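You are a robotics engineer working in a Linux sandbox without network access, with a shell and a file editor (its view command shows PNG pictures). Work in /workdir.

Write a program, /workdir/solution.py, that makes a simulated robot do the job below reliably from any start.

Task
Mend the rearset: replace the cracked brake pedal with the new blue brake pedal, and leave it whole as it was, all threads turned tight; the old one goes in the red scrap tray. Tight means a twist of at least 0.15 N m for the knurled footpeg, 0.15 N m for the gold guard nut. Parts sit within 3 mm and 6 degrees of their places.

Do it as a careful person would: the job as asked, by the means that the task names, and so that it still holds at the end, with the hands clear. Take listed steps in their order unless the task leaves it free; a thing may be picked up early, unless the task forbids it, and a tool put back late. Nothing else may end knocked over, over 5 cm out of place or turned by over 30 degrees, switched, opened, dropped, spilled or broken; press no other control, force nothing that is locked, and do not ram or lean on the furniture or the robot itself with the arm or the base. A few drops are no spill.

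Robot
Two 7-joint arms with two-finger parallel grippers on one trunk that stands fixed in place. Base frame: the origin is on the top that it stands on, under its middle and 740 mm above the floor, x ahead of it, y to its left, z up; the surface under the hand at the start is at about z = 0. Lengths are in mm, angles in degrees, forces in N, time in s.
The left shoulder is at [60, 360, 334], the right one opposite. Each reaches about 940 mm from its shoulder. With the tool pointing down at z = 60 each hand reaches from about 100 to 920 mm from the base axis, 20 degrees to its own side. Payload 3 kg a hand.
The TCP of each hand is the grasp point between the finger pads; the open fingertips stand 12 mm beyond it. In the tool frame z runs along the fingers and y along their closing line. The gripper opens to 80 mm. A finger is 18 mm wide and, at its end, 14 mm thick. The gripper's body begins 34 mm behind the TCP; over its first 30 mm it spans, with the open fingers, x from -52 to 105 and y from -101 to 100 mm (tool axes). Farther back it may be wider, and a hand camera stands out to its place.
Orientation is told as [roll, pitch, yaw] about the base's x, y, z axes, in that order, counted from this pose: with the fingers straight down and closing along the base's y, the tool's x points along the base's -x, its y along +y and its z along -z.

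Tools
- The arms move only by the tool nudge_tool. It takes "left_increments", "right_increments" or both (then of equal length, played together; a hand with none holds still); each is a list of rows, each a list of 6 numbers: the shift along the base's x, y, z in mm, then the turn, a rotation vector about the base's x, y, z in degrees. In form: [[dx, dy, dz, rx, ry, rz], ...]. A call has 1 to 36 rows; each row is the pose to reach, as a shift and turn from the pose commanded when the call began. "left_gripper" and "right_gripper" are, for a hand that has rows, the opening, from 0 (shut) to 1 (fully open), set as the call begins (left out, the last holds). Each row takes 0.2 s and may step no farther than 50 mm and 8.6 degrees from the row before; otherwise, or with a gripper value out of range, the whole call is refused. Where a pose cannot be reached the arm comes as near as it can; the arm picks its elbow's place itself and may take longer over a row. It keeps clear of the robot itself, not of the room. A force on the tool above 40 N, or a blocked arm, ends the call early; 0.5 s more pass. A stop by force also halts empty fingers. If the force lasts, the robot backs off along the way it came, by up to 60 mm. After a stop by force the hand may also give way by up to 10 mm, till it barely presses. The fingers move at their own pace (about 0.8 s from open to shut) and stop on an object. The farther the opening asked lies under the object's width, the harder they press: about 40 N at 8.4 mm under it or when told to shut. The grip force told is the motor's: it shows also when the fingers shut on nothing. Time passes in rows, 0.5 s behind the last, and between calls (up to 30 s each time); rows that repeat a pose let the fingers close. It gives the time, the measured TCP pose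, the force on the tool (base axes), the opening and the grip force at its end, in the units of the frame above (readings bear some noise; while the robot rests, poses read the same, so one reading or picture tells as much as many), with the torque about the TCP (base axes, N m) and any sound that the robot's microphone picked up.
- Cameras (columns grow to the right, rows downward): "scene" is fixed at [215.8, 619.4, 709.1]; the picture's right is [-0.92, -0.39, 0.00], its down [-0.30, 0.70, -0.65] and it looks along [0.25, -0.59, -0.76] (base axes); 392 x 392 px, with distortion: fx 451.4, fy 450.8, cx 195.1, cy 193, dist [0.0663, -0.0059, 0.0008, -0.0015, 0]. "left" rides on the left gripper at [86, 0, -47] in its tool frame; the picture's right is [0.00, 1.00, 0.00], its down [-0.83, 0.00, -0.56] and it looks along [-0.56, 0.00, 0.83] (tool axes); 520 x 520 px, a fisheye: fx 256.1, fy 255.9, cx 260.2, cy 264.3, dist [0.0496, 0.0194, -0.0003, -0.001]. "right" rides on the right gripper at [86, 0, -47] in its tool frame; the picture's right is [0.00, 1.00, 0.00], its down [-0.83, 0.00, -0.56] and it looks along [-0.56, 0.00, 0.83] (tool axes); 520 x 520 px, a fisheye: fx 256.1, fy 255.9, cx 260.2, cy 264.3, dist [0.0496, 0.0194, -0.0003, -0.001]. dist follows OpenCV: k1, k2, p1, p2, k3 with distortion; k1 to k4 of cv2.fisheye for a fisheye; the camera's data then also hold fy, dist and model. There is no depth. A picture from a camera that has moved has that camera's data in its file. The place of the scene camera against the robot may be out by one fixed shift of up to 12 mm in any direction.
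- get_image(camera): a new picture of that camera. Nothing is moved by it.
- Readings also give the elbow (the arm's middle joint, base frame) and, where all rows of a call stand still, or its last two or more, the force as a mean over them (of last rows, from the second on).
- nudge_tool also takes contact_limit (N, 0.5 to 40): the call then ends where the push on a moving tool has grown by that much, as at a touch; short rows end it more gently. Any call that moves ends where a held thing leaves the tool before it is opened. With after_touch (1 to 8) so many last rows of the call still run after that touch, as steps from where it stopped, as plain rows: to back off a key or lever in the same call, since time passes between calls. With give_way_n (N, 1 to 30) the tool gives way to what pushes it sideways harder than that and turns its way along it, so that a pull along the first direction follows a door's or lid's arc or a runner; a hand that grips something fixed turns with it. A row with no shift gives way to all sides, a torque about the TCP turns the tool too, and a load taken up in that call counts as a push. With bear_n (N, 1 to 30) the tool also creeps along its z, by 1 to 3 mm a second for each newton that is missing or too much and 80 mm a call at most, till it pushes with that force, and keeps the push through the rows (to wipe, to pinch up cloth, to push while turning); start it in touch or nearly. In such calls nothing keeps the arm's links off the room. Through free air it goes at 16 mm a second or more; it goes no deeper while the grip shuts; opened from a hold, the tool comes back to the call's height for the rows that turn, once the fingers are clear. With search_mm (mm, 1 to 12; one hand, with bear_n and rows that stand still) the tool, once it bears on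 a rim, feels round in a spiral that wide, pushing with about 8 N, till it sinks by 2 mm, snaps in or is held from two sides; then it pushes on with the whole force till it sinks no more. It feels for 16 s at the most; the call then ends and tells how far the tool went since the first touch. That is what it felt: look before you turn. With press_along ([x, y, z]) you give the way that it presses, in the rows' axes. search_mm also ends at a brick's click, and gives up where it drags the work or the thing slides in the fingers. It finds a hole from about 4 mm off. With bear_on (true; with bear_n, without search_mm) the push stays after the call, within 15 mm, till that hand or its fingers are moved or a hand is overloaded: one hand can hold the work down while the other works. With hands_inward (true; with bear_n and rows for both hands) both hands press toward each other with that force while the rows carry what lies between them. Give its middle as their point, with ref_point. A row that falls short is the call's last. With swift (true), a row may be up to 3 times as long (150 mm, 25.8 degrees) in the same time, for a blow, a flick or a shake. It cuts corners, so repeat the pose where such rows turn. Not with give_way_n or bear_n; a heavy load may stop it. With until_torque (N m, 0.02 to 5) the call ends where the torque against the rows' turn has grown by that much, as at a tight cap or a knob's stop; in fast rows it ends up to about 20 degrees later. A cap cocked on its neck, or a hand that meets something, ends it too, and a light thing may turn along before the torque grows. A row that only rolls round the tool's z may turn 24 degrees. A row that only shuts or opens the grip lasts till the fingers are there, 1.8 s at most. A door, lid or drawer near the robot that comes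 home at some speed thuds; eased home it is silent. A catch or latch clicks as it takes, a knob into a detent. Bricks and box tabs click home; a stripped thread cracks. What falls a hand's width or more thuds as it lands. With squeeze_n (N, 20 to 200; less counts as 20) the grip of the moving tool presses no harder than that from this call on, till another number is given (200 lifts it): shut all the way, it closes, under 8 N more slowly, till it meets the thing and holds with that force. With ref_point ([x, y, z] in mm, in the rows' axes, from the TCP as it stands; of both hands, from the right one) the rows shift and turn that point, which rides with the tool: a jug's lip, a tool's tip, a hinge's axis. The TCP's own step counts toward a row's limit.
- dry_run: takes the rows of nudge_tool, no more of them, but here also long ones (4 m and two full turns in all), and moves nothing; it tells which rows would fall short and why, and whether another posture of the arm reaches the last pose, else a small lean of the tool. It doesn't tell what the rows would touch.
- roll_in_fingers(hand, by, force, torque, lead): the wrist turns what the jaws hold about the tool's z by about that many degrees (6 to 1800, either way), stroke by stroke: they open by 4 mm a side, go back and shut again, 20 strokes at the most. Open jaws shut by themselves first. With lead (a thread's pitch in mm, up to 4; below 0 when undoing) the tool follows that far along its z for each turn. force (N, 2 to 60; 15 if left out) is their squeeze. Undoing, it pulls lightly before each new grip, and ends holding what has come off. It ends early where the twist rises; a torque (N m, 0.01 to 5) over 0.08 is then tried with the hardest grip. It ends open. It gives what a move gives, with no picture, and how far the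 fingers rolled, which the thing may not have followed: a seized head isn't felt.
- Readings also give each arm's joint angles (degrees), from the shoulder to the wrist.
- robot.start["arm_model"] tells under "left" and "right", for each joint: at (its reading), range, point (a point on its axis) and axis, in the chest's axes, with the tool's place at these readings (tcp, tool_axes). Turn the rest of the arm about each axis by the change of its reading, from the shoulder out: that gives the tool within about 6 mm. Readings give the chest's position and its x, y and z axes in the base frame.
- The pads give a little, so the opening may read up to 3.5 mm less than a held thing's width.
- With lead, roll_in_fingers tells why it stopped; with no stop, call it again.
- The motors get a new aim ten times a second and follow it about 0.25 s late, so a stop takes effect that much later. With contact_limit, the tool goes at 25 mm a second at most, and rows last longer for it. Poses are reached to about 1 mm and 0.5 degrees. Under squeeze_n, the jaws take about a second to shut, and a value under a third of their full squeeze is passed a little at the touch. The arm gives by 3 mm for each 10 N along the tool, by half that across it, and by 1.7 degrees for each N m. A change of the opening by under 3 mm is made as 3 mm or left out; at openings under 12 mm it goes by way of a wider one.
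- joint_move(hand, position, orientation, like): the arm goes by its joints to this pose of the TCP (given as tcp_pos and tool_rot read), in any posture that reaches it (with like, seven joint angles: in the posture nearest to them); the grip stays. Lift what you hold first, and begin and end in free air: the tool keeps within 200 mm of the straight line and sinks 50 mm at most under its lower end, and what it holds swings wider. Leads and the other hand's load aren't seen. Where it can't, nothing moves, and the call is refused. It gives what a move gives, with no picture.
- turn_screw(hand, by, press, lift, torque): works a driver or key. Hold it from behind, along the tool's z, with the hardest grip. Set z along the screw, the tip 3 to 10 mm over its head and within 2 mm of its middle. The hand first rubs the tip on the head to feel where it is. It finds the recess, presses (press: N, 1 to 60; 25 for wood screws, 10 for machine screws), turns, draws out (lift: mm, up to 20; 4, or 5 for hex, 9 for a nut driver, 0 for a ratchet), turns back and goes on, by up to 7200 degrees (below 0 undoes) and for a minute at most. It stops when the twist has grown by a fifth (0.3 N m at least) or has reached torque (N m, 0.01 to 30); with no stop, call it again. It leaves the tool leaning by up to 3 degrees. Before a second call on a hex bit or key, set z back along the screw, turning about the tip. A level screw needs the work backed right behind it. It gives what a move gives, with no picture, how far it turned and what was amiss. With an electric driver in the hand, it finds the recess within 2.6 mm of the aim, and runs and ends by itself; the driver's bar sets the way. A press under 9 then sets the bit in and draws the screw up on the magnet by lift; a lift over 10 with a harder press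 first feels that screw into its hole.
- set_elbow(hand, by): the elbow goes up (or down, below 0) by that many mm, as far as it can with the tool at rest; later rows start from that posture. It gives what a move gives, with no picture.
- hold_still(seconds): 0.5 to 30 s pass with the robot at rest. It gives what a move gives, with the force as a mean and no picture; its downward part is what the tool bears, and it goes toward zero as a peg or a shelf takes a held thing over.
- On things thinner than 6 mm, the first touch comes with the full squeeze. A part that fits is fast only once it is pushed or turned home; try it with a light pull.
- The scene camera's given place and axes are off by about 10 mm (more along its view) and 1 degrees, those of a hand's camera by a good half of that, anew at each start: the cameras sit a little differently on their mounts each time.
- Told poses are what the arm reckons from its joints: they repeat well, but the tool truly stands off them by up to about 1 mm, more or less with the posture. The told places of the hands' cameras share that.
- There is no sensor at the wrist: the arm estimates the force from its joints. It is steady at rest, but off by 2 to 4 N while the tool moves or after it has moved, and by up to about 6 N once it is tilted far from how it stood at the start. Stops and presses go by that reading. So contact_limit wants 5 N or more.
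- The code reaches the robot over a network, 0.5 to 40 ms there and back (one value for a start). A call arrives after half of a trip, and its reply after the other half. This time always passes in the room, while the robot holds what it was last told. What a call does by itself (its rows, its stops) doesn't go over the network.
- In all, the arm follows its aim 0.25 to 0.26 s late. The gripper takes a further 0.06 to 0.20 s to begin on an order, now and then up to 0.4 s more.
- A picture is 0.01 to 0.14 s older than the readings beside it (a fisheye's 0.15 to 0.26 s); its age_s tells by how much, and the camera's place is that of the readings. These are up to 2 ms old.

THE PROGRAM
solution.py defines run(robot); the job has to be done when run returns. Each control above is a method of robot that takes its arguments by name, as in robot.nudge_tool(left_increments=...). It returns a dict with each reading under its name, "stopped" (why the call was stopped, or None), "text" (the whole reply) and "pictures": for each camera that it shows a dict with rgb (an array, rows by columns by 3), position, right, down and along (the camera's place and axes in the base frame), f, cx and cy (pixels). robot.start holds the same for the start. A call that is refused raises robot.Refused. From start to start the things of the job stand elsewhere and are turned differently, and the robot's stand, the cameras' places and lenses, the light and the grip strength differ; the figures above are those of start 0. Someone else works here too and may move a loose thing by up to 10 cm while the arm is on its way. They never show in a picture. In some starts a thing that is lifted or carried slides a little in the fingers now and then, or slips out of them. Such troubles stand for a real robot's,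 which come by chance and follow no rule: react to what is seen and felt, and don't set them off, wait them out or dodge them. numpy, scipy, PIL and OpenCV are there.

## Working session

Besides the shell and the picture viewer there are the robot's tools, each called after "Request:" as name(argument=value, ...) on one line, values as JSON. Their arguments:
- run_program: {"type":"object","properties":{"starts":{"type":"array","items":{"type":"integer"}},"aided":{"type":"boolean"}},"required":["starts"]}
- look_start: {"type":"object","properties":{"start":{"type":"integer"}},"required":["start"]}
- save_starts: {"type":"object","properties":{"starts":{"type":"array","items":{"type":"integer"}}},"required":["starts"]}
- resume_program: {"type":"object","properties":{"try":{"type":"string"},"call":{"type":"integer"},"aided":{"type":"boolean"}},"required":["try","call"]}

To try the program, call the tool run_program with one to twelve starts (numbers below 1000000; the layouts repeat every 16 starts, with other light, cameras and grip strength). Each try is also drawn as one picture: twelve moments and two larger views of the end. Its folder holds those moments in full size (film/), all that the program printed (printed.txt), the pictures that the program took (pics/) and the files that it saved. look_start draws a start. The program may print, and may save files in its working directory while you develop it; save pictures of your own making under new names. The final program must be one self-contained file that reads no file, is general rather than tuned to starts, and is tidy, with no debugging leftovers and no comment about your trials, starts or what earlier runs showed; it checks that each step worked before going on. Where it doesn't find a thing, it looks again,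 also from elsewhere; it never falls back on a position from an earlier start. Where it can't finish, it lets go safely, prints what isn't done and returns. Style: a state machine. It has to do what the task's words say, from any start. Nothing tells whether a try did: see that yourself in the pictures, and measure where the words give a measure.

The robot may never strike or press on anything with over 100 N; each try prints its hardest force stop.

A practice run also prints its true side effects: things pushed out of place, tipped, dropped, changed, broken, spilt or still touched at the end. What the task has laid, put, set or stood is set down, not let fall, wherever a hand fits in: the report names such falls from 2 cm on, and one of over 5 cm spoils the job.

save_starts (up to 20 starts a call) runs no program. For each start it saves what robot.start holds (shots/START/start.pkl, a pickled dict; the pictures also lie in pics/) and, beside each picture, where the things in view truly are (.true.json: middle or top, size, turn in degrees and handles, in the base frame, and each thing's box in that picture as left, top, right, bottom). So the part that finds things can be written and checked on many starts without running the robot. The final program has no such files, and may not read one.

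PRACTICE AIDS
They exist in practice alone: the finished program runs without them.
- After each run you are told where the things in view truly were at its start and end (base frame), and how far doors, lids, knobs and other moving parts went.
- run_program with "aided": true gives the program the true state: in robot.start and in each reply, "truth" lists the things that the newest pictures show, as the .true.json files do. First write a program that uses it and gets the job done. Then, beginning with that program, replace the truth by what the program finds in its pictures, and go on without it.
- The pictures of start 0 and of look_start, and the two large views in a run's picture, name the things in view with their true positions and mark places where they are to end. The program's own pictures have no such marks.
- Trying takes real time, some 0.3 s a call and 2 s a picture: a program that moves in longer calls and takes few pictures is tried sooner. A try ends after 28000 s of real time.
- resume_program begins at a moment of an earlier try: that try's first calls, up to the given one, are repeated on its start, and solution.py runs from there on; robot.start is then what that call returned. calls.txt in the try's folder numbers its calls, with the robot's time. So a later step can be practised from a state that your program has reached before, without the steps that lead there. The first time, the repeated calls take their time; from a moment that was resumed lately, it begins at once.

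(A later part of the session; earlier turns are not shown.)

```bash
cd /workdir && sed -n 283,345p src/f_job.py; cat dev/build.sh dev/spy.py dev/mkresume.py dev/h_resume.py dev/peek.py dev/lg.sh
```

```text
        return self.look_from(Pose.at(*point[:2], 270, yaw=self.arm.here[5]) * Pose.at(40))

    def overviews(self, arms):
        """Pictures of the whole table from high up, taken as they are asked for; each attempt has its own viewpoints."""
        off = 20 * (self.attempts % 3)
        for arm, (x, y, z, yaw) in itertools.product(arms, ((300, 0, 330, 0), (345, -245, 310, -45), (330, 50, 310, -180))):
            self.take_arm(arm)
            aim = arm.aim(arm.within_reach(Pose.at(x + off, (y + off) * arm.side, z, yaw=yaw * arm.side)))
            height = max(z, arm.here[2])
            arm.go(arm.at_height(height))
            arm.go(np.r_[aim[:2], height, aim[3:]])
            arm.go(aim)
            yield arm.look()

    def single_out(self, part, view):
        """The view without the other parts, some of which have the same colour."""
        for other in self.lying_parts(without=part):
            view.ignore(other.shape, other.pose)
        return view

    @staticmethod
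    def find_anywhere(name, shape, views):
        for view in views:
            pose = find(view, shape, headings(), (290, 0), 420, cell=3.5)
            if pose:
                return pose
        raise Trouble(f"the {name} is not to be seen")

    def find_tray(self):
        arm = self.arm
        self.tray = self.find_anywhere("tray", TRAY, itertools.chain([self.look_down_on(self.tray.p)], self.overviews([arm])))

    def in_tray(self, part, pose):
        corners = self.tray.inverse()(pose(part.corners))
        return (np.abs(corners[:, :2]) < [72, 112]).all() and corners[:, 2].min() < TRAY_FLOOR + 6

    def locate(self, part, hand):
        """The pose of part, which should stand on the table under hand, from close by; None if it isn't there."""
        view = self.look_from(Pose.at(*hand.p[:2], part.height + 55, yaw=hand.yaw) * Pose.at(45))
        stances = [Pose.at(yaw=part.pose.yaw)] if part.pitch else headings()
        return find(self.single_out(part, view), part.shape, stances, part.pose.p, 35, part.cell)

    def out_of_place(self, parts):
        """Those of the parts that a look at the jig doesn't show in their seats."""
        view = self.look_from(self.arm.twisted(self.jig([0, 10, 180]), 0) * Pose.at(20))
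        amiss = []
        for part in parts:
            seat = self.seat(part, self.arm)
            pose, agreement = fit([view], part.shape, seat, LEVEL[:2], reaches=(4, 2, 2))
            if agreement < 0.15 or np.linalg.norm(pose.p - seat.p) > 3:
                amiss.append(part)
        return amiss

    def clues(self, part):
        """Poses that part may have: where it was last, then what looks most like it in one wide view after another."""
        def untried(points):
            apart = np.linalg.norm(points[..., None, :] - np.array([pose.p[:2] for pose in tried]), axis=-1)
            return (apart.min(-1) > 40) & (points[..., 0] > 50) & (self.bench.clutter[self.bench.cells(points)] < 30)

        tried = [part.pose]
        yield part.pose
        arms = sorted(self.arms, key=lambda arm: arm is not self.arm)
        for view in itertools.chain([self.look_down_on(part.pose.p)], self.overviews(arms)):
#!/bin/bash
# usage: build.sh [final | hookfile]
cd /workdir
if [ "$1" = final ]; then cat src/[a-z]_*.py > solution.py
else cat src/[a-z]_*.py dev/spy.py $1 > solution.py; fi
python3 -m pyflakes solution.py 2>/dev/null; python3 -c "import ast;ast.parse(open('solution.py').read())" && wc -l solution.py
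python3 dev/smoke.py 2>&1 | tail -5


# ---- development wrapper
import pickle as _pk, time as _tm, traceback as _tb
np.set_printoptions(suppress=True, linewidth=220)
def _P(p): return None if p is None else np.r_[p.p, p.angles].round(2).tolist()
class Spy:
    def __init__(s, robot):
        s.robot, s.start, s.Refused = robot, robot.start, robot.Refused
        s.f = open("log.txt", "w", buffering=1); s.n = 0; s.job = None; s.state = ""; s.t = 0; s.meta = []; s.truth = None; s.dry = False
    def log(s, *a): s.f.write(" ".join(map(str, a)) + "\n")
    def true(s):
        j = s.job
        if not (s.truth and j.part): return
        key = {"footpeg": "footpeg", "heel guard": "heel", "cracked pedal": "cracked", "blue pedal": "blue"}.get(j.part.name, "nut")
        for t in s.truth:
            if key in t["name"] and "centre" in t:
                s.log("      T", key, t["centre"], t["yaw"], "tilt", t["tilt"], t["foot_top_z"], "inhand", j.arm.pose.inverse()(t["centre"]).round(1), round(wrap(t["yaw"] - j.arm.here[5]), 1))
    def __getattr__(s, name):
        def call(**kw):
            try: r = getattr(s.robot, name)(**kw)
            except s.Refused as e:
                s.log("REFUSED", name, e); raise
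            s.n += 1; s.t = r.get("time_s", s.t); s.truth = r.get("truth") or s.truth
            if name == "get_image":
                j = s.job; arm = next(a for a in j.arms if a.name == kw["camera"]) if kw["camera"] != "scene" else j.arm
                s.truth = r.get("truth")
                s.meta.append(dict(n=s.n, cam=kw["camera"], state=s.state, part=j.part and j.part.name, here=arm.here, open=arm.opening, mount=_P(arm.mount), jig=_P(arm.jig), grip=_P(j.grip and j.grip.hand), truth=s.truth,
                                   poses={p.name: (_P(p.pose), p.place) for p in j.parts}, pic={k: v for k, v in r["pictures"][kw["camera"]].items() if k != "rgb"}))
                _pk.dump(s.meta, open("meta.pkl", "wb"))
                s.log("  %d PIC %s" % (s.n, kw["camera"]))
                return r
            if name == "dry_run":
                if "fall short" in r["text"] or not s.dry: s.log("  %d dry" % s.n, r["text"][:260])
                s.dry = True; return r
            h = kw.get("hand") or next((k.split("_")[0] for k in kw if k.endswith("_increments")), None)
            if h:
                rows = kw.get(h + "_increments"); opt = {k.replace(h + "_", ""): (round(v, 2) if isinstance(v, float) else v) for k, v in kw.items() if not k.endswith("_increments") and k != "hand"}
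                skip = ("stopped", "text", "time_s", "truth", "pictures", "chest", "left_", "right_", "arm_model")
                ex = {k[:40]: str(v)[:90] for k, v in r.items() if not k.startswith(skip) and "joints allow" not in k and not k.startswith(("head pan", "stops so"))}
                s.log("  %d %.0f %s %s" % (s.n, s.t, h[0].upper(), name[:4]), "%dx%s" % (len(rows), np.round(rows[-1], 1).tolist()) if rows else "", opt or "", "->", r[h + "_tcp_pos"], r[h + "_tool_rot"],
                      "F", r[h + "_force"], "op", r[h + "_opening"], "j", np.round(r[h + "_joint angles"]).astype(int).tolist(), (r["stopped"] or "")[:150], ex or "")
            return r
        return call
def run(robot):
    global print
    import builtins, warnings, collections; warnings.simplefilter("ignore")
    spy = Spy(robot); job = spy.job = Job(spy); t0 = _tm.time(); said = collections.Counter()
    def print(*a): said[" ".join(map(str, a))[-600:] if "Traceback" in str(a) or "Error" in str(a) else " ".join(map(str, a))[:70]] += 1
    def wrapped(name, method):
        def state():
            if spy.t > LIMIT: print("dev stop"); raise StopIteration
            spy.state = name; c0 = _tm.process_time()
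            spy.log(name.upper(), job.part.name if job.part else "", "t=%.0f" % spy.t)
            try: nxt = method()
            except Trouble as e:
                spy.log("TROUBLE", e); spy.true(); raise
            if name == "survey":
                for a in job.arms: spy.log("   cal", a.name, _P(a.mount), _P(a.jig))
            if name in ("plan", "sight", "grasp", "carry", "search", "verify", "unscrew") and job.part:
                spy.log("   =", job.arm.name, job.part.name, job.part.place, "pose", _P(job.part.pose), "grip", _P(job.grip and job.grip.hand), "aside" if job.aside else "", "goal", _P(job.goal), job.bound_for, "cpu %.1f" % (_tm.process_time() - c0))
            if name != 'plan': spy.true()
            DEV(job, spy, name, nxt)
            return nxt
        return state
    for st in State:
        if st is not State.DONE: setattr(job, st.name.lower(), wrapped(st.name.lower(), getattr(job, st.name.lower())))
    try: SETUP(job, spy); job.run()
    except StopIteration: pass
    except Exception:
        spy.log(_tb.format_exc()); print(_tb.format_exc()[-600:])
    builtins.print(" | ".join(k + (" x%d" % n if n > 1 else "") for k, n in said.items() if k != "carry: -").replace("the ", "")[:900])
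LIMIT = 2300
def DEV(job, spy, name, nxt): pass
def SETUP(job, spy): pass
"""mkresume.py run call: writes dev/h_resume.py that restores the job as of that call."""
import sys,base64,zlib,re
run,n=sys.argv[1],int(sys.argv[2])
exec(open('/workdir/dev/at.py').read())
f,job=at(sys.argv[1],int(sys.argv[2])); M=lambda p:(p.p.tolist(),p.R.tolist())
d=dict(cal=[(M(a.mount),M(a.jig)) for a in job.arms],tray=M(job.tray),parts=[(M(p.pose),p.place) for p in job.parts],clutter=job.bench.clutter.astype(np.uint16).tobytes(),arm=job.arms.index(job.arm))
k=job.parts.index(job.part); k=k if job.new.place!='jig' or k==5 else 9-k
open('/workdir/dev/h_resume.py','w').write('''
def SETUP(job, spy):
    import base64, zlib
    global LIMIT
    d = _pk.loads(zlib.decompress(base64.b64decode(%r))); spy.t = spy.start.get("time_s", 0); LIMIT = spy.t + %s
    for a, (m, j) in zip(job.arms, d["cal"]): a.mount, a.jig = Pose(m[0], np.array(m[1])), Pose(j[0], np.array(j[1]))
    for p, (m, place) in zip(job.parts, d["parts"]): p.pose, p.place = Pose(m[0], np.array(m[1])), place
    job.jig, job.tray, job.arm = job.arms[1].jig, Pose(d["tray"][0], np.array(d["tray"][1])), job.arms[d["arm"]]
    job.bench = Bench([], job.bodies()); job.bench.clutter = np.frombuffer(d["clutter"], np.uint16).reshape(job.bench.clutter.shape).astype(float)
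    job.errands = job.errands[%d:]; job.survey = lambda: State.PLAN
'''%(base64.b64encode(zlib.compress(pickle.dumps(d))),sys.argv[3],k))

def SETUP(job, spy):
    import base64, zlib
    global LIMIT
    d = _pk.loads(zlib.decompress(base64.b64decode(b'eJzt3QuMFPUdB/DfCIgeVWrhFhMpNtIa1L6EUNRADvpwQvGFltSIxJxy8i6POwqIlLcGOUKNPEIJQTyRAiKligc94M4aREoJIiWEItIrOZScBAm1FCilv9nZ2Xk/d3bmtzO/37exsLfs/ef/2f9jZvf2ZrVd2toOsjVjSY/aNs9Ujl0ybEkP/J9Ysaes34S6I2Vi09f+KtV+sfHoCql+V6Xc4+zVv+89/PWFYsXon2QGvNt/u9hY89tPP90xZI50D7Fx1I4Hh6z6myjdb1Cbqo1TxYqXvnXt+Fd/+lH2yxU1DQ/c9uyjI8XGl7q89q/P+/aV7nffGfhh36qqF6RGiP0nTOy2bXDrfLFp4NY/L36yx79FyFW+BfVTy35+78rH8Z8en7V77UP36e4hNiq35u83S/tl5S/5fyRWfJn7MrZAbkPTddlO6Cc2dXmr83PN4ltiRev8bKs0vTD77uUj7xYbv9f6s4c2r+8mNr4wr0/3ueeq5MO8/cTVDx7tKDXx6qnPr72lHjvp2gfhf19cI3/5hXkNPz48uhK7o82lZaum3yPdb+QPht82U+2Favz+E17HXviHvrlqLwz59KU/fbRN6oWW2z+Y8U1TL8i35u/n1gtnr2ZL7oWq2rY1kyqnyW2ZdOjtLW9Nayf2H9mn5ycd+owwt2Vb7/mrnz/ViA9ybOCb58snGNuSuzV3vyb9l8GuLf+V2lLbbkLlpJpq5Qna/zffyD1Bn94nkXxhbozcYdeIja3vPvf54w9s0H+3CuXW/P3cGqN5etS2q6l8emxV7mnSf/oC6WnxqNhU/fhg6U/mtsjfbKNYcULuXUPHKLfm7+eGpGnLyO/mWjHtuq9woNwhNn37HutWNOb+lbhjzRu39+r8ZHt9K/oqt+bv56NH8q14vlzMjpWm4X+UgUyt+Oe53av77LsoVpz+y523tGwz9oVya/5+Pvqitu3Y8dU1CsuEX+eeIgOb5Tb1rzCw1I99Y8wfdsyTxs5rg16/9QHT2JFvzd/PT1PajB41QmlJzdPPSiU2Tf6OPKmZOuXom6Ovbnjj92LjmYcvzfvRrP8YnqzKrfn7+aSpqm3/zNjJNTVVk5b8uH+na+BmgUMhCljc7eDIYQ9aYQ9aYQ9a8ePRRSgXOgk3CR2FG3OJu/VJSwbcPVSFG4QOwvVCe6Gd0DYb9gg7zh7lBoU2giBchStwGS5h2CP8OHl0Qgm9wkW4AF/BeTgHX7JHUWLn0QVHRge0uKpTOAtnoBVOw2fsUaRYe5TjLHU9josrKKFVaIGT0Awn4BR7FClWHvI8JQiXcVScRQdF4Tgcg6NwBD5hj6LF6KHOUxdxhjqDY6I5p3AYDsFBOAAfs0cRo/eQNNR5qhVHxgm0OIQK+2Ef7IU98CF7FDVaD0VDmadO4gx1BMfEPtgN78N70Ai72KPI0XqoGso8dRhHxl602AnboR62skfRo3p0wnVD1ZDnqf04Q70HDSixGTbBO+xR9OQ54AZcxa9oNOR5qhFHxttosQ42sEfRo44OgPa4p7qA64aqIc1T9bAFNsJaeJU9IojWQxAu4p7qNK4bqoY0T62HOljFHpFE63EZzzdacU91DNcNVWMdrIGVsIw9IonWQ1o5WnCHexhX8d0ajRXwCntEFK2HvHIcwR3uHlzF6zUatewRUbQeysqxF3e423EVX5/TWMgekUXr0ZJfORpwh7sRV/GVWY357BFZtB4ncXQcyK0cm3CHuwqWwiLUmMMekUXr0Yxrx34cHduzK8dqWA6L4UWYyR4RRutxAndW+3DtqMfRUYcrx8uwAGbDNPaIMFqP47h67MWd1VZcO9bg6FgEc2E6TGWPCKPhwNX8IO50d+Javh5nq6W4ks+GKewRabQe8mregDvddbiWv4Kz1UyYzB6RRuuhruZrcaf7Mq7lM6CaPSKN1kO/mi/Gne50mMgekUbrYV7Np8F49og0Wo+Psa93YZ9vwL5fhgZz0OJX7BFp2INWtB5Wu132iDZaD6vdLntEGe3ZOVjudtkjyug9rHa77BFl9B5Wu117j4wm3aCH7s89oS/cD4/AEzCcRX1Ex2G5u7LrTVVScdD+2RxW8u9h3l2Ns+k3/bhyK1YK5mHeXY0JxcOPUrqF9D1k3l2NKqIHC7l5mHdXI2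yOPqpKt4d5d1UVs4eq4me0lK6T/rjNuyu7Z2P0FcbsRd9Jf8xUx4fqEf7cRWnWM67KXteP4qzm8XgY4/SIUXt43V8l2SPOGPvV6/kHe1in0O9qPGavHnFUKXhIKaQFxmP2Ol/FUaXiUUiMx+x1PY+j0ujhdb8bRyXf4x3TMdd7Oh+MYzVPp8cmHB3sQcejDueqVwl7JFnDymMFrhzLsmEPCh6LcR2vzYU9oo65X+fjrmpOPuwRt8d03ONO1YQ94vWYmH1/jzbsEV3MxzwCz/+GG8Ie8XkMg6F4nNqwR5wej8FgPFI17BGvx0AQ8ViV2B9zHJVGjwroh0crx+mYy6LnSKVHb+iFx9vT9ZhvjEEkjR53wR14xO7HXB6DSPKvJ5qPuTvc6uGIu0HXGESU91+lyaOrp2dgBjpnE49HEt7Xa279E5a7Vm9HmUEJOfF6OIW2VdgecZQ/DzetYGrhabBHGGMqLI8yCw+7Y06vh/uxh+fRmT18uljdbt/HftYmSIRHtCLWsffwthLJj5AUj/hF3NZobfT9qH2EsD3irVLxsH+EZHnIlR4P+5RKFc/D/qzRu4fUj348kl7KcyuIh/2+qVAPLn156037nawfD6+jI+3ltU+tVljvHt5nKy6plJ5z/qpq42/GOwXsUaxS3LxrAO5T2SP6spJQiz1oFXvQKvagVexBq9iDVrEHrWIPWsVXr2gVe9Aq9qBVvHrQKvagVexBq9iDVrEHrWIPWsUetIo9KBVfvaJVfHZOq3h00Cr2oFXsQavYg1L5213Zv0+SK5zy72H3rjquMMq/h3JvVgm/rDT8e7BIWBWWB4uEU+xBq9iDVvm9lsgexS32oFXsQasK8ZDuzx7hll8P689PZI+wyq+H3eeLptkjzFnbr4f95++mr8yfqTfc5edm3R/R39mH0+dTp6+Ma6ndZ4F5NzI/opuH/ee3p628aVh/mom1USaAh/3vN0hXWfVdYZ/ha/2Ibh7q7/+4P9Xrefge1nF7rVb5/TjsQcND/v1R7BGNhrvHxOxvVGMPKh5T2QOi/E0j7OGl2INW0fGYAuNS7xGdhrvHZBgDlfBLeJg9SHhUwyh4CobAIBjAHgQ8JuIZyDA8Sx8IFan2iOq3Hbl5jMfzwaEwGETop2tLeirK0eHuoe6u9K8Ppqei9XBrDXuwB62KUsPZQ3o1Me0e0Y4O9nAr9qBV7EGrotVgD+eKenS4e4xjD1Ie6tVE9qDgoV5NTKtHtL+n26k1kod6NVHbonRU9KPD3aMyfzWRPYrv4TzvSB5D4RfwYHb10L6HOB1Fy0N+77WsUQH3pNQj2tnK3UPR6Jk6D4qrRzdcOSSNu9mDiMcAuBc17jT83u40FE2PCugNd5l+njP5FYeGF49+0Cv7E2tyq9Lzs7VUPaTZSvn5wTT9rDNVD2m26p5Sj6g1vHhIs9Wt7EHGoye2KX2fDxfPbOV+tcTaI/lFz0P9SXX2oO2R/IpHw8vqYfZIQ5WORzqqdDzSIRKPBnvYVWl48GrOHnEUe9Aq2h7G61dJr/g0nDzU0WG8vpv0is/D29m58fWPpBd1D+Prg0kv2SOO2cqbh/H182RXJkYPp3apHsb3lyS76HsY33+V7KLroaxp8nt3e6bMI3oNZw91jzEoN2OlwSND1EO75xuYW9HZg4aHmNvxsgcND3n1SMf5RyZ/5NFruHmoZ6hp8ciwB6mK18OpZ9mDPeIvVaNHDLMVe+grE7OHW9vYgz3irFLxGJB7RSotHvJxR63h9Wywr+H1j6R6ZErGIx2vD5aOh7x6JP39u9Q9jKt5WjyU445agz20ZRwd0Xv4PRtkDyoe+vdfJbNKyUP//sRkllHjfkKrh9FD//7dZFYpeejf357MYg9aRdnD2LL0eGjfQ80ecVapeiS1qHtoW8Ye7BF1GY+Z7tWrR7Jn5+xB5ez8kezZOXvQ8ZDOztmDjoc0OtgjrteizG3rmv97cst8fZeuRyZVHkqoeJh34pn8TxImt0rJo4w92CPiou2h32mwB3tEXaXokexiD2ql96DyuT7p9ZDKfF4Y9+9Us/ZIV2UidvHnkd6KSsWtDeyhrUzRx4vb92YP6yqWi9t3ZA/nClvF7Tuxh5cKb7Q4fw/jY3M5V+Euzo/NHsHKeIbv3cb5Mdmj8PIn4/w47BFmubv4Oxuk4qEck/G5VyplZ+L8u7IpepivhZtTGlWWAA8vGsaRQ7XUV5K0Hk5FzcO7RimMG78e1jNcfFWoBjUZ9qAlwx7uNlEaBfEw75Hjq+J7hD92nB6HPcK2cuptd90keSjtyhhaGb+Su6JSpe1htrC/Mhe3ijeR9HhIV0rV+8YtYCdi5eHWA/Q8CnmtJ24JrUc4Z+dxe4T1OjUFD6urV249QMVDOZbw388Rl4fV0fg/G0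yeh9mmWwQe1kfDHsUeO+onvbBH+J+aYGXlNJr0rS3cw+ro4yl6Hs4znl0rtR7me7FH9GEParHv3SAeyoiLtpKjUQwPp50ce0Tv4dwv7OHmEWTvGtyjGOMk7R72x+/FI3yR5GiwB7XY9S17lJaH3ft92aM4YQ9aYQ9aKaZHWT7sUVyPrp48OufCHsX26J7/vFf7npE+gbRrqNdQ2MPu+O/K/jZI7z0TzrUt9rA7/t7QC2/tGbBn2MM+9s9Zp6tFFdAP+ubiv2esrwU7j6EkvfYRvsdAEPEWJcF7xnitXn0nodV7YJWvJtkkmMdjMBj/rqZ477px7/lkuQSbrYfBUPy7NlR6o5vj8yju1hXLYwRUZd+ZomRoSRxxKRgF85gI47PXIuUMJ3t0XkNHKZjHdJiGf5IzHsdKaYwP/4neKZjHfJiL/y9lOo6VEbieJNPDOsU0CuaxGBbhf2vhRZgB1TAKnkqVh30KNwrmsQKW4/d7BRbATJgMY6CSPWxjNZbs7x3Mow7WwGpYCgthNkyBcdndFnsUnmBng7WwCTaiyHKctebiClKNI4Q9wkhQj3oUqcNZ62WcsWbjXmsiriHsUXiCemyHzbAOZ6zluLK/iGvIlOz5CHsUmmCrxzLYCVtxhKyFVbiGLMLd7wwUmcgeBSeox/vQAG/jGlIHK3GXtRBFZmbPENmjsAT12Avv4Zy1Bdbjqr4CRRbhrDUbV3b2KCxBPQ7AHmjEVV1aRdbgGFmK68iC7Dk7exSSoB6HYT/szq4im3GM1OE6shz3Wotw5mKP4Nllz+HicQwOwT5cRXbiGNmC68ha3GtJ5+xLce5ij6Dx+ynIqkczHIWDKLIbZ63tuLJvwnlLPmdfhbMXewSL/U8xub3G9hmcQJFDOGvtwZW9ITtvSefs69FlLcqwR5AsC+xxBkWacdY6jCv73uy8tR1nrq04UrbkZNjDf4KenS+Dr+AsnIaTcByO5Oat93GcNKJLQ06GPfzH2cPp1eYrcAHOQSu05OatAzhz7cORsicvs4s9fCe4RzvhKlyE8/l56yiOk8PocjAv82E27OEnthyuHjcI7QVBuJybt1pw5mrGkXJcI/Mx5iB7+Epwj3Kho3C90EaQ562zOE5a0eUzjcwnGEmHPbwnuMfNQhfhJqGDIM1bl3HmuoAj5bxO5hSmBW3Yw3sK8ZDSSZDmrXY4TgR0uaKT+RIjz2Xs4TWFetwslOMo6YgqHXD20stcwihzGXt4S+EecrqgSyeDTFuMOpexh5c4afjxUKPK3GiYy9jDPeF7aGOcy9jDLcX1kKMdMXEfL+0EPzvf4MNDTZfYj5h2ovbgOIc9aMWWgz1iCXvQCnvQCnvQCnvQipMGe0Qf9qAV9qCUQs4G32GP0MMetMIetGLLwR6xhD1ohT1ohT1oxUmDPaIPe9AKe9BKIavHLvYIPexBKYWdnbNH2GEPWmEPWrHlYI9Ywh60wh60wh60wh60wh60wh60UqjH0g65uy+pbVM5adySQTD5+/8H+RbtAQ=='))); spy.t = spy.start.get("time_s", 0); LIMIT = spy.t + 130
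    for a, (m, j) in zip(job.arms, d["cal"]): a.mount, a.jig = Pose(m[0], np.array(m[1])), Pose(j[0], np.array(j[1]))
    for p, (m, place) in zip(job.parts, d["parts"]): p.pose, p.place = Pose(m[0], np.array(m[1])), place
    job.jig, job.tray, job.arm = job.arms[1].jig, Pose(d["tray"][0], np.array(d["tray"][1])), job.arms[d["arm"]]
    job.bench = Bench([], job.bodies()); job.bench.clutter = np.frombuffer(d["clutter"], np.uint16).reshape(job.bench.clutter.shape).astype(float)
    job.errands = job.errands[3:]; job.survey = lambda: State.PLAN
def run(robot):
    s = robot.start
    for k in ("time_s", "stopped", "left_tcp_pos", "left_tool_rot", "left_force", "left_torque", "left_opening", "left_joint angles", "right_tcp_pos", "right_tool_rot", "right_opening"):
        print(k, s.get(k))
    seen = set()
    for cam in ("left", "right", "scene"):
        r = robot.get_image(camera=cam)
        for t in r.get("truth", []):
            if "centre" in t and t["name"] not in seen and any(w in t["name"] for w in ("pedal", "guard", "peg")):
                seen.add(t["name"]); print(t["name"], t["centre"], t["yaw"], t["tilt"], t["foot_top_z"])
#!/bin/bash
# compact view of a log on stdin
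sed -E -e 's/stopped in row ([0-9]+) \((left|right) hand\): /S\1 /; s/the force on the tool changed by as much as was asked.*/touch/; s/\[|\]|,|\x27//g; s/ nudg//; s/squeeze_n: 200 //; s/contact_limit/cl/; s/-0\.0 /0 /g; s/\.0\b//g; s/ +/ /g' | cut -c1-${1:-230}
```

```bash
cd /workdir && wc -l runs/050_start116/calls.txt; cut -c1-170 runs/050_start116/calls.txt | sed -n '225,300p'
```

```text
482 runs/050_start116/calls.txt
225 463.0 s nudge_tool
226 464.3 s nudge_tool
227 467.8 s nudge_tool
228 468.7 s nudge_tool
229 469.9 s nudge_tool
230 475.2 s nudge_tool
231 476.5 s nudge_tool
232 480.0 s nudge_tool
233 481.0 s nudge_tool
234 482.1 s nudge_tool
235 487.4 s nudge_tool
236 488.5 s nudge_tool
237 489.9 s nudge_tool
238 490.7 s nudge_tool
239 493.0 s nudge_tool
240 495.7 s nudge_tool
241 497.1 s set_elbow
242 497.9 s nudge_tool
243 498.8 s nudge_tool
244 499.7 s nudge_tool
245 500.5 s set_elbow
246 501.2 s nudge_tool
247 502.2 s nudge_tool
248 503.1 s nudge_tool
249 503.9 s set_elbow
250 504.6 s nudge_tool
251 505.6 s nudge_tool
252 506.5 s nudge_tool
253 507.3 s set_elbow
254 508.0 s nudge_tool
255 508.9 s nudge_tool
256 509.9 s nudge_tool
257 510.7 s set_elbow
258 511.4 s nudge_tool
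259 512.3 s nudge_tool
260 513.2 s nudge_tool
261 514.1 s set_elbow
262 514.8 s nudge_tool
263 515.7 s nudge_tool
264 516.6 s nudge_tool
265 517.5 s set_elbow
266 518.2 s nudge_tool
267 519.1 s nudge_tool
268 520.0 s nudge_tool
269 520.8 s set_elbow
270 521.6 s nudge_tool
271 522.5 s nudge_tool
272 523.4 s nudge_tool
273 524.2 s set_elbow
274 525.0 s nudge_tool
275 525.9 s nudge_tool
276 526.8 s nudge_tool
277 527.6 s set_elbow
278 528.3 s nudge_tool
279 529.3 s nudge_tool
280 530.2 s nudge_tool
281 531.0 s set_elbow
282 531.7 s nudge_tool
283 532.6 s nudge_tool
284 533.6 s nudge_tool
285 534.4 s set_elbow
286 535.1 s nudge_tool
287 536.0 s nudge_tool
288 537.0 s nudge_tool
289 537.8 s set_elbow
290 538.5 s nudge_tool
291 539.4 s nudge_tool
292 540.3 s nudge_tool
293 541.2 s set_elbow
294 541.9 s nudge_tool
295 542.8 s nudge_tool
296 543.7 s nudge_tool
297 544.5 s set_elbow
298 545.3 s nudge_tool
299 546.2 s nudge_tool
300 547.1 s nudge_tool
```

```bash
cd /workdir && cat > /tmp/h_lim.py <<'EOF'
LIMIT = 900
EOF
dev/build.sh /tmp/h_lim.py; cat dev/h_unt.py | head -40; cat dev/at.py
```

```text
1607 solution.py
smoke ok

def SETUP(job, spy):
    for a in job.arms:
        if a.tangled():
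            spy.log("start", a.name, a.here, a.joints); a.rest(); a.get_ready(); a.rest()
    raise StopIteration
"""at(run, n): the job as it stood at the first picture after call n."""
__name__='x'
exec(open('/workdir/dev/offline.py').read())
import warnings; warnings.simplefilter('ignore')
def at(run,n):
    f,job=setup(run); m=next(m for m in metas(run) if m['n']>=n)
    for p in job.parts: p.pose=UP(m['poses'][p.name][0]); p.place=m['poses'][p.name][1]
    job.arm=next(a for a in job.arms if a.name==m['cam']); job.arm.here=f.h[m['cam']]=m['here'].copy(); job.part=next(p for p in job.parts if p.name==m['part'])
    return f,job
def holds(job,part,n=8):
    job.bench.set(job.bodies(without=part)); a,b=part.grips_at(part.pose); print('grips',len(a),len(b)); H=[]
    for arm in job.arms:
        for g in [*a,*b]:
            h=part.pose*g.hand; H.append((round(min(9999,job.ease(part,part.place,arm,g,h)+g.cost)),arm.name,g in a,P(h),'strain',round(min(9999,arm.strain(h))),'palm',round(job.bench.rise_needed(h(arm.palm_points(h)))),'fing',round(job.bench.rise_needed(h(g.fingers))),'c',round(g.cost),'st',round(g.stance.tilt)))
    for h in sorted(H,key=lambda h:(h[0],h[5]))[:n]: print(*h)
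```

Request:
run_program(starts=[116,113], aided=true)

```text
start 116: the program ran to its end; ended at 728 s after 540 calls; force stops 0; side effects: none; picture: runs/051_start116/film.png
truly, at the start (base frame, mm): blue brake pedal middle [417.0, -222.0, 23.0], turned -100.0 degrees; heel guard middle [270.0, -49.0, 64.0], turned -81.0 degrees; knurled footpeg middle [252.0, -103.0, 87.0], turned -81.0 degrees; gold guard nut middle [285.0, -23.0, 66.0], turned -81.0 degrees; gold guard nut middle [299.0, -71.0, 66.0], turned -81.0 degrees; cracked brake pedal middle [254.0, -142.0, 53.0], turned -81.0 degrees; red scrap tray top [271.0, 143.0, 4.0], turned -81.0 degrees; rearset leaflet middle [613.0, -118.0, 133.0], turned -78.0 degrees; awning degreaser can middle [562.0, 435.0, 107.0], turned -81.0 degrees; awning copper paste tin middle [603.0, -536.0, 34.0], turned -81.0 degrees; awning silicone spray can middle [720.0, -512.0, 107.0], turned -81.0 degrees; steel drip pan middle [548.0, -541.0, 10.0], turned -81.0 degrees; red scrap tray middle [271.0, 143.0, 15.0], turned -81.0 degrees; steel drip pan middle [390.0, 406.0, 10.0], turned -81.0 degrees
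truly, at the end (base frame, mm): blue brake pedal middle [417.0, -222.0, 23.0], turned -100.0 degrees; heel guard middle [270.0, -49.0, 64.0], turned -81.0 degrees; knurled footpeg middle [440.0, 70.0, 40.0], turned 39.0 degrees; gold guard nut middle [420.0, 230.0, 8.0], turned 8.0 degrees; gold guard nut middle [400.0, -70.0, 8.0], turned 173.0 degrees; cracked brake pedal middle [254.0, -142.0, 53.0], turned -80.0 degrees; red scrap tray top [271.0, 143.0, 4.0], turned -81.0 degrees; awning degreaser can middle [562.0, 435.0, 107.0], turned -81.0 degrees; awning copper paste tin middle [603.0, -536.0, 34.0], turned -81.0 degrees; awning silicone spray can middle [720.0, -512.0, 107.0], turned -81.0 degrees; steel drip pan middle [548.0, -541.0, 10.0], turned -81.0 degrees
carry: left arm can't reach its aim | recover: it found no way there; nothing moved x57 | Not done: guard nut 2 to table, heel guard to table, cracked p

start 113: the program ran to its end; ended at 1029 s after 457 calls; force stops 0; side effects: none; picture: runs/051_start113/film.png
truly, at the start (base frame, mm): blue brake pedal middle [152.0, -222.0, 23.0], turned 4.0 degrees; heel guard middle [262.0, 86.0, 64.0], turned -98.0 degrees; knurled footpeg middle [228.0, 39.0, 87.0], turned -98.0 degrees; gold guard nut middle [284.0, 106.0, 66.0], turned -98.0 degrees; gold guard nut middle [283.0, 56.0, 66.0], turned -98.0 degrees; cracked brake pedal middle [219.0, 1.0, 53.0], turned -98.0 degrees; red scrap tray top [320.0, 269.0, 4.0], turned -98.0 degrees; rearset leaflet middle [584.0, 71.0, 133.0], turned -96.0 degrees; red scrap tray middle [320.0, 269.0, 15.0], turned -98.0 degrees; awning degreaser can middle [685.0, 461.0, 107.0], turned -98.0 degrees; steel drip pan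 middle [511.0, 485.0, 10.0], turned -98.0 degrees
truly, at the end (base frame, mm): blue brake pedal middle [219.0, 1.0, 52.0], turned -98.0 degrees; heel guard middle [263.0, 85.0, 64.0], turned -98.0 degrees; knurled footpeg middle [381.0, -130.0, 40.0], turned -38.0 degrees; gold guard nut middle [284.0, 106.0, 66.0], turned -42.0 degrees; gold guard nut middle [283.0, 56.0, 66.0], turned -32.0 degrees; cracked brake pedal middle [321.0, 268.0, 27.0], turned 174.0 degrees; red scrap tray top [320.0, 269.0, 4.0], turned -98.0 degrees; red scrap tray middle [320.0, 269.0, 15.0], turned -98.0 degrees; rearset leaflet middle [584.0, 71.0, 133.0], turned -96.0 degrees; awning degreaser can middle [685.0, 461.0, 107.0], turned -98.0 degrees; steel drip pan middle [511.0, 485.0, 10.0], turned -98.0 degrees
dev stop
```

```bash
cd /workdir && grep -n "" runs/051_start116/log.txt | grep -E "^[0-9]+:[A-Z]" | head -40 | cut -c1-120; echo; awk '/^LIFT guard nut 1/{f=1} f{print} /^UNSCREW guard nut 2/{c=1} c&&c++>7{exit}' runs/051_start116/log.txt | grep -v "^      T" | dev/lg.sh 200
```

```text
1:SURVEY  t=0
57:PLAN  t=100
59:SIGHT footpeg t=100
62:GRASP footpeg t=100
72:UNSCREW footpeg t=117
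106:LIFT footpeg t=196
109:CARRY footpeg t=197
115:LAY footpeg t=201
119:RELEASE footpeg t=206
123:VERIFY footpeg t=208
129:PLAN footpeg t=211
131:SIGHT guard nut 1 t=211
135:GRASP guard nut 1 t=211
146:UNSCREW guard nut 1 t=226
196:LIFT guard nut 1 t=342
200:CARRY guard nut 1 t=343
206:LAY guard nut 1 t=346
211:RELEASE guard nut 1 t=350
216:VERIFY guard nut 1 t=353
224:PLAN guard nut 1 t=357
226:SIGHT guard nut 2 t=357
230:GRASP guard nut 2 t=357
242:UNSCREW guard nut 2 t=374
292:LIFT guard nut 2 t=490
296:CARRY guard nut 2 t=491
298:TROUBLE the left arm can't reach its aim
301:RECOVER guard nut 2 t=492
306:REFUSED joint_move it found no way there; nothing moved
307:RECOVER guard nut 2 t=500
312:REFUSED joint_move it found no way there; nothing moved
313:RECOVER guard nut 2 t=504
318:REFUSED joint_move it found no way there; nothing moved
319:RECOVER guard nut 2 t=507
324:REFUSED joint_move it found no way there; nothing moved
325:RECOVER guard nut 2 t=510
330:REFUSED joint_move it found no way there; nothing moved
331:RECOVER guard nut 2 t=514
336:REFUSED joint_move it found no way there; nothing moved
337:RECOVER guard nut 2 t=517
342:REFUSED joint_move it found no way there; nothing moved

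LIFT guard nut 1 t=342
 171 343 L 3x0 0 12 0 0 0 {cl: 15} -> 284.6 -22.3 96 0.2 0 5.5 F 0.3 -0.3 -2.1 op 19.7 j 119 20 -54 146 36 27 39 
CARRY guard nut 1 t=343
 172 345 L 9x135.4 252.3 1.6 -0.2 -0.1 24.5 -> 420.1 229.8 97.8 -0.1 0.1 30.2 F 1.1 -1.6 -1.2 op 19.7 j 99 14 -71 157 36 22 24 
 173 346 L 3x-0.1 0.2 -52.7 0.1 0 -0.2 -> 420.5 230.1 44.8 -0.1 0.1 30.2 F 0.6 0.2 0.4 op 19.7 j 75 23 -43 153 57 18 8 
 = left guard nut 1 hand pose 284.99 -22.8 59 0 0 -80.55 grip 0 0 13.11 0 0 0 goal 420 230 0 0 0 30 table cpu 0.2
LAY guard nut 1 t=346
 174 348 L 7x-0.5 -0.1 -25.7 0.1 0 -0.2 {cl: 9} -> 420 230.2 19.5 0.2 -0.1 29.9 F 0.4 0 0.8 op 19.7 j 69 28 -36 150 65 17 2 
 175 350 L 15x0 -0.2 -16.4 -0.2 0 0.1 {cl: 6} -> 419.9 230.1 13.4 0.2 -0.1 29.9 F 0.6 -0.6 1.3 op 19.7 j 69 29 -35 149 68 17 0 S8 touch
RELEASE guard nut 1 t=350
 176 351 L 1x0 0 0 0 0 0 {gripper: 0.48} -> 419.9 230.1 13.4 0.2 -0.1 29.9 F 0.7 -0.6 1.1 op 38.9 j 69 29 -35 149 68 17 0 
 177 353 L 4x0 0 45 0 0 0 -> 419.6 230 58.3 0.2 -0.1 29.9 F 0.9 -0.3 -0.4 op 38.9 j 79 20 -48 154 51 19 13 
VERIFY guard nut 1 t=353
 178 354 L 2x0 0 23.8 0 0 0 -> 420.2 230 82.2 0.2 -0.1 29.9 F 1 -0.5 -0.6 op 38.9 j 88 15 -59 156 40 20 21 
 179 355 L 3x38.8 22.4 -0.1 -0.2 0 0 -> 458.5 252.9 81.8 0.2 -0.1 29.9 F -0.7 -2.1 -1 op 38.9 j 78 20 -55 151 42 24 15 
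 180 356 L 2x0.5 -0.5 -12.3 -0.2 0 0 -> 459.6 251.8 69.9 -0.2 0.2 29.9 F 1 -1.3 0 op 38.9 j 74 21 -50 150 47 23 11 
 182 PIC left
 = left guard nut 1 table pose 420.28 230.47 0 0 0 30 grip 0 0 13.11 0 0 0 goal 420 230 0 0 0 30 table cpu 0.1
PLAN guard nut 1 t=357
 = left guard nut 2 jig pose 299.21 -71.28 59 0 0 -80.51 grip 0 0 13.5 0 0 105 goal 420 230 0 0 0 30 table cpu 0.3
SIGHT guard nut 2 t=357
 = left guard nut 2 jig pose 299.21 -71.28 59 0 0 -80.51 grip 0 0 13.5 0 0 105 goal 420 230 0 0 0 30 table cpu 0
GRASP guard nut 2 t=357
 183 358 L 1x0 0 0 0 0 0 {gripper: 0.41} -> 459.6 251.8 70 -0.2 0.2 29.9 F 1.1 -1.2 -0.1 op 32.7 j 74 21 -50 150 47 23 11 
 184 360 L 4x0 0 94.1 0 0 0 -> 459.2 251.6 164 -0.2 0.2 29.9 F 0.8 -0.7 -1.6 op 32.7 j 124 16 -105 152 27 35 25 
 185 365 L 23x-73.5 -225.6 0.1 0 -0.3 -163.9 -> 385.7 26.1 164.6 -0.3 0 -134.2 F 0.6 1.3 -1.1 op 32.7 j 147 -14 -103 143 -24 37 -72 
 186 368 L 12x-86.6 -97.2 -0.5 -0.3 0 -81.8 -> 299.2 -70.6 163.3 0.1 -0.1 144.1 F 1.1 0 -1.8 op 32.7 j 162 -33 -102 136 -46 47 -123 
 187 369 L 3x-0.1 -0.5 -47.8 0 -0.1 -0.1 -> 299.4 -71.8 116.2 0.1 -0.1 144.2 F 0.6 -1.2 0.6 op 32.7 j 164 -52 -104 133 -67 55 -111 
 188 371 L 9x-0.3 0.7 -32.7 0 -0.1 -0.2 {cl: 9} -> 298.7 -70.8 83.3 0.2 -0.1 143.7 F 0.6 -1.3 0.8 op 32.7 j 164 -63 -105 132 -78 61 -108 
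 189 373 L 8x0.4 -0.3 -7.8 0.1 -0.2 0.3 {cl: 9} -> 299.2 -70.9 75.2 -0.1 0.3 144.2 F 0.2 -0.6 0.3 op 32.7 j 164 -65 -106 132 -81 63 -106 
 190 374 L 1x0 0 0 0 0 0 {gripper: 0} -> 299.2 -70.9 75.2 -0.1 0.3 144.2 F -0.5 -1.7 0.3 op 21.1 j 164 -65 -106 132 -81 63 -106 
 = left guard nut 2 jig pose 299.12 -71.13 59 0 0 -80.55 grip 0 0 16.2 -0.1 0.3 -135.25 goal 420 230 0 0 0 30 table cpu 0.2
UNSCREW guard nut 2 t=374
 191 379 L 24x0 0 6 0 0 -140 -> 299.6 -71.1 75.8 -0.4 0.1 4.1 F 0 -5.2 -13.2 op 21.1 j 164 -65 -106 132 -80 62 113 
 192 381 L 1x0 0 0 0 0 0 {gripper: 0.41} -> 299.7 -71.1 75.8 -0.4 0.1 4.1 F -0.3 -1 -0.1 op 32.1 j 164 -65 -106 132 -80 62 113 
 193 384 L 15x0 0 0 0 0 139.9 -> 299.6 -70.7 80.8 -0.2 0.4 144.1 F 0.3 -0.6 -0.7 op 32.1 j 161 -74 -101 132 -85 71 -106 
 194 385 L 2x-0.5 -0.4 -5.3 0.1 0.4 -0.1 -> 298.9 -71.2 75.6 0 -0.1 143.7 F 0.4 -0.3 0.7 op 32.1 j 161 -74 -102 131 -86 71 -106 
 195 386 L 1x0 0 0 0 0 0 {gripper: 0} -> 299.2 -70.9 75.5 0 -0.1 143.7 F 1.4 1 0.8 op 20.8 j 161 -74 -102 131 -86 71 -106 
 196 391 L 24x0 0 6 0 0 -140 -> 299.6 -71 76.2 -0.1 -0.5 4.5 F 4.4 -3.5 -14.7 op 20.8 j 164 -66 -105 132 -81 63 114 
 197 393 L 1x0 0 0 0 0 0 {gripper: 0.41} -> 299.5 -71 76.1 -0.1 -0.5 4.7 F 0.6 -1.1 -0.1 op 32.9 j 164 -66 -105 132 -81 63 114 
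```

```bash
cd /workdir && awk '/^LIFT guard nut 2/{f=1} f{print; if (c++>28) exit}' runs/051_start116/log.txt | grep -v "^      T" | dev/lg.sh 260; tail -22 runs/051_start116/log.txt | dev/lg.sh 200
```

```text
LIFT guard nut 2 t=490
 237 491 L 3x0 0 12 0 0 0 {cl: 15} -> 299.6 -71.3 96.2 0 -0.2 4 F 0.4 -0.2 -2.6 op 19.7 j 160 -74 -99 132 -84 73 114 
CARRY guard nut 2 t=491
 238 492 L 5x120.4 1.3 0 -0.1 0.2 26 -> 400.7 -70.2 97.7 0.1 0.2 25.7 F 0.5 0.2 -1.8 op 19.7 j 164 -57 -110 122 -68 58 119 {left hand out of reach approached as fa: row 4 (row 4: joint 1 7 at its end (1 is at the shoulder); short by 19 mm and 5 degre}
TROUBLE the left arm cant reach its aim
RECOVER guard nut 2 t=492
 239 493 L 1x0 0 0 0 0 0 {gripper: 0} -> 400.5 -70.2 97.6 0.2 0.2 25.6 F 0.4 0.2 -1.8 op 19.7 j 164 -58 -110 122 -68 58 119 
 240 496 L 9x0 0 332.4 0 0 0 -> 400 -69.8 429.9 0.2 0.5 25.6 F -0.4 -1.6 -0.7 op 19.7 j 141 -22 -78 106 -21 80 93 
 241 498 L 11x70.1 19.7 0.1 -0.3 -0.5 -70.6 -> 471 -50.2 429.9 0 0.1 -45.3 F -0.2 -1.4 0.4 op 19.7 j 151 -39 -84 98 -38 88 26 
 242 500 L set_ {by: 300} -> 470.8 -50.3 429.8 0 0.1 -45.2 F 1.3 -1.1 -1.2 op 19.7 j 154 -12 -103 100 -12 78 8 {left hand out of reach approached as fa: row 1}
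REFUSED joint_move it found no way there; nothing moved
RECOVER guard nut 2 t=500
 243 501 L 1x0 0 0 0 0 0 {gripper: 0} -> 470.9 -50.2 429.7 0 0.1 -45.2 F 1.2 -1.1 -1.4 op 19.7 j 154 -12 -103 100 -12 78 8 
 244 502 L 2x0 0 0.3 0 0 0 -> 470.9 -50.1 430.4 0 0.1 -45.2 F 1.3 -0.8 -1.6 op 19.7 j 154 -12 -103 100 -12 78 8 
 245 502 L 2x-0.8 0 -0.4 -0.1 -0.1 0.2 -> 469.4 -50.1 429.6 0.1 0.1 -44.8 F 2.6 -0.5 -0.1 op 19.7 j 153 -12 -101 100 -12 78 9 
 246 504 L set_ {by: 300} -> 469.4 -50.1 429.6 0.1 0.1 -44.8 F 1.4 -0.1 -0.3 op 19.7 j 160 -8 -111 100 -8 77 6 {left hand out of reach approached as fa: row 1}
REFUSED joint_move it found no way there; nothing moved
RECOVER guard nut 2 t=504
 247 504 L 1x0 0 0 0 0 0 {gripper: 0} -> 469.5 -50.1 429.6 0.1 0.1 -44.8 F 1.3 -0.1 -0.4 op 19.7 j 160 -8 -111 100 -8 77 6 
 248 505 L 2x0 0 0.4 0 0 0 -> 469.5 -50.2 430.3 0.1 0.1 -44.8 F 1.4 -0.7 -1 op 19.7 j 160 -8 -111 100 -8 77 6 
 249 506 L 2x0.6 0.1 -0.3 -0.1 0 -0.2 -> 470.8 -50.1 430.3 -0.3 -0.2 -45.3 F 0.6 -0.9 0.1 op 19.7 j 160 -8 -111 100 -7 77 5 
 250 507 L set_ {by: 300} -> 470.7 -50.2 430.4 -0.3 -0.2 -45.3 F 0.5 -1 0 op 19.7 j 160 -8 -111 100 -7 77 5 {left hand out of reach approached as fa: row 1}
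REFUSED joint_move it found no way there; nothing moved
RECOVER guard nut 2 t=507
 251 508 L 1x0 0 0 0 0 0 {gripper: 0} -> 470.7 -50.2 430.3 -0.3 -0.2 -45.3 F 0.5 -0.8 -0.1 op 19.7 j 160 -8 -111 100 -7 77 5 
 252 509 L 2x0 0 -0.3 0 0 0 -> 470.6 -50.2 429.1 -0.3 -0.3 -45.3 F 1 -0.8 0.4 op 19.7 j 157 -9 -108 100 -8 77 6 
 467 695 L 18x-70 -19.5 -0.5 -0.1 -0.5 -120.2 -> 399.8 -70.1 429.5 0.2 -0.1 -165 F 2.3 -1.1 -1.1 op 19.7 j 147 -36 -77 105 -35 85 -88 
 468 698 L 11x0.2 0.1 -384.2 0.2 0 0 -> 399.9 -69.6 45 0.1 0.1 -165 F -0.6 -1.7 0 op 19.7 j 164 -70 -111 120 -81 62 -67 
 = left guard nut 2 hand pose 299.12 -71.13 59 0 0 -80.55 grip 0 0 13.31 0 0 0 aside goal 400 -70 0 0 0 -165 table cpu 0.4
 T nut 420 230 8 8 tilt 0 0 15 inhand -96.9 -284.3 -36.7 173
 T nut 400 -70 36 173 tilt 0 29 44 inhand 0. 0.4 -9. -22
 469 702 L 30x0 0 -45 0 0 0 {cl: 6} -> 400.4 -69.7 16 0.2 0.1 -165 F 0.2 -1.1 1 op 19.7 j 164 -75 -112 118 -87 64 -66 S22 touch
 470 704 L 1x0 0 0 0 0 0 {gripper: 0.48} -> 400.4 -69.8 16 0.1 0.1 -165 F 0.1 -1.2 0.4 op 38.6 j 164 -75 -112 118 -87 64 -66 
 471 705 L 4x0 0 45 0 0 0 -> 399.9 -69.9 60.8 0.1 0.1 -165 F 0.2 -1.9 -2.2 op 38.6 j 162 -72 -107 120 -82 67 -67 
 472 708 L 10x0 0 369.2 0 0 0 -> 399.7 -69.8 430.8 0.1 0.1 -165 F 0.9 -0.9 -2 op 38.6 j 156 -56 -71 103 -52 98 -77 
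 473 712 L 18x70.4 19.7 -0.8 -0.1 0.1 120 -> 470.1 -50 429.3 -0.2 -0.1 -45.1 F -0.8 -1.3 -1 op 38.6 j 150 -34 -86 99 -33 85 23 
 474 713 L set_ {by: 300} -> 470.2 -49.9 429.7 -0.2 -0.1 -45.2 F 1 -0.3 -1.1 op 38.6 j 163 -7 -115 100 -6 77 4 {left hand out of reach approached as fa: row 1}
 475 717 L join {position: 470.1219330881975 -50.12193308819758 430 orientation: 0 0 -45 like: 45 0 0 100 0 80 0} -> 469.5 -50.3 430 0.3 -0.1 -45 F 0.6 0 0.7 op 38.6 j 43 3 2 100 0 76 0 
 476 718 R 1x0 0 0 0 0 0 {gripper: 0.56} -> 428.5 -618.2 430.2 0 -0.2 -35.2 F 0.4 0.9 -2.2 op 45.1 j -37 -20 2 126 0 74 0 
 477 719 R 2x0 0 -0.2 0 0 0 -> 428.5 -618.2 430.2 0 -0.2 -35.2 F 0.4 0.9 -2.2 op 45.1 j -37 -20 2 126 0 74 0 
 478 720 R 2x0 0 -0.2 0.1 0.2 0.2 -> 428.5 -618.2 430.2 0 -0.2 -35.2 F 0.4 0.9 -2.2 op 45.1 j -37 -20 2 126 0 74 0 
 479 721 R 2x0.1 0.1 -0.2 0.1 0.2 0.2 -> 428.6 -618.2 430.2 -0.3 0.2 -34.6 F 0 0.1 -1.2 op 45.1 j -37 -20 2 125 0 75 -1 
 480 722 L 1x0 0 0 0 0 0 {gripper: 0.56} -> 469.7 -50.3 429.9 0 0.3 -45 F 0.4 0.2 0.5 op 44.8 j 43 3 2 100 0 77 0 
 481 723 L 2x0 0 0.1 0 0 0 -> 469.7 -50.3 430 0 0.3 -45 F 0.4 0.2 0.6 op 44.8 j 43 3 2 100 0 77 0 
 482 724 L 5x-91.7 91.9 0 -0.2 -0.2 0 -> 378.4 41.9 430 -0.1 -0.3 -45 F 1.4 -2.2 -0.7 op 44.8 j 43 -20 2 126 1 74 -1 
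 483 728 L 17x50.2 576.2 0 0.1 0.3 80 -> 428.5 618 430.6 0.2 0.1 35.1 F 1.6 -1.4 -1.2 op 44.8 j 4 -24 -33 125 -14 76 12 
 T nut 420 230 8 8 tilt 0 0 15 inhand -229.3 -314. -421.9 -27.1
 T nut 400 -70 8 173 tilt 0 0 15 inhand -418.2 -548. -421.4 137.9
```

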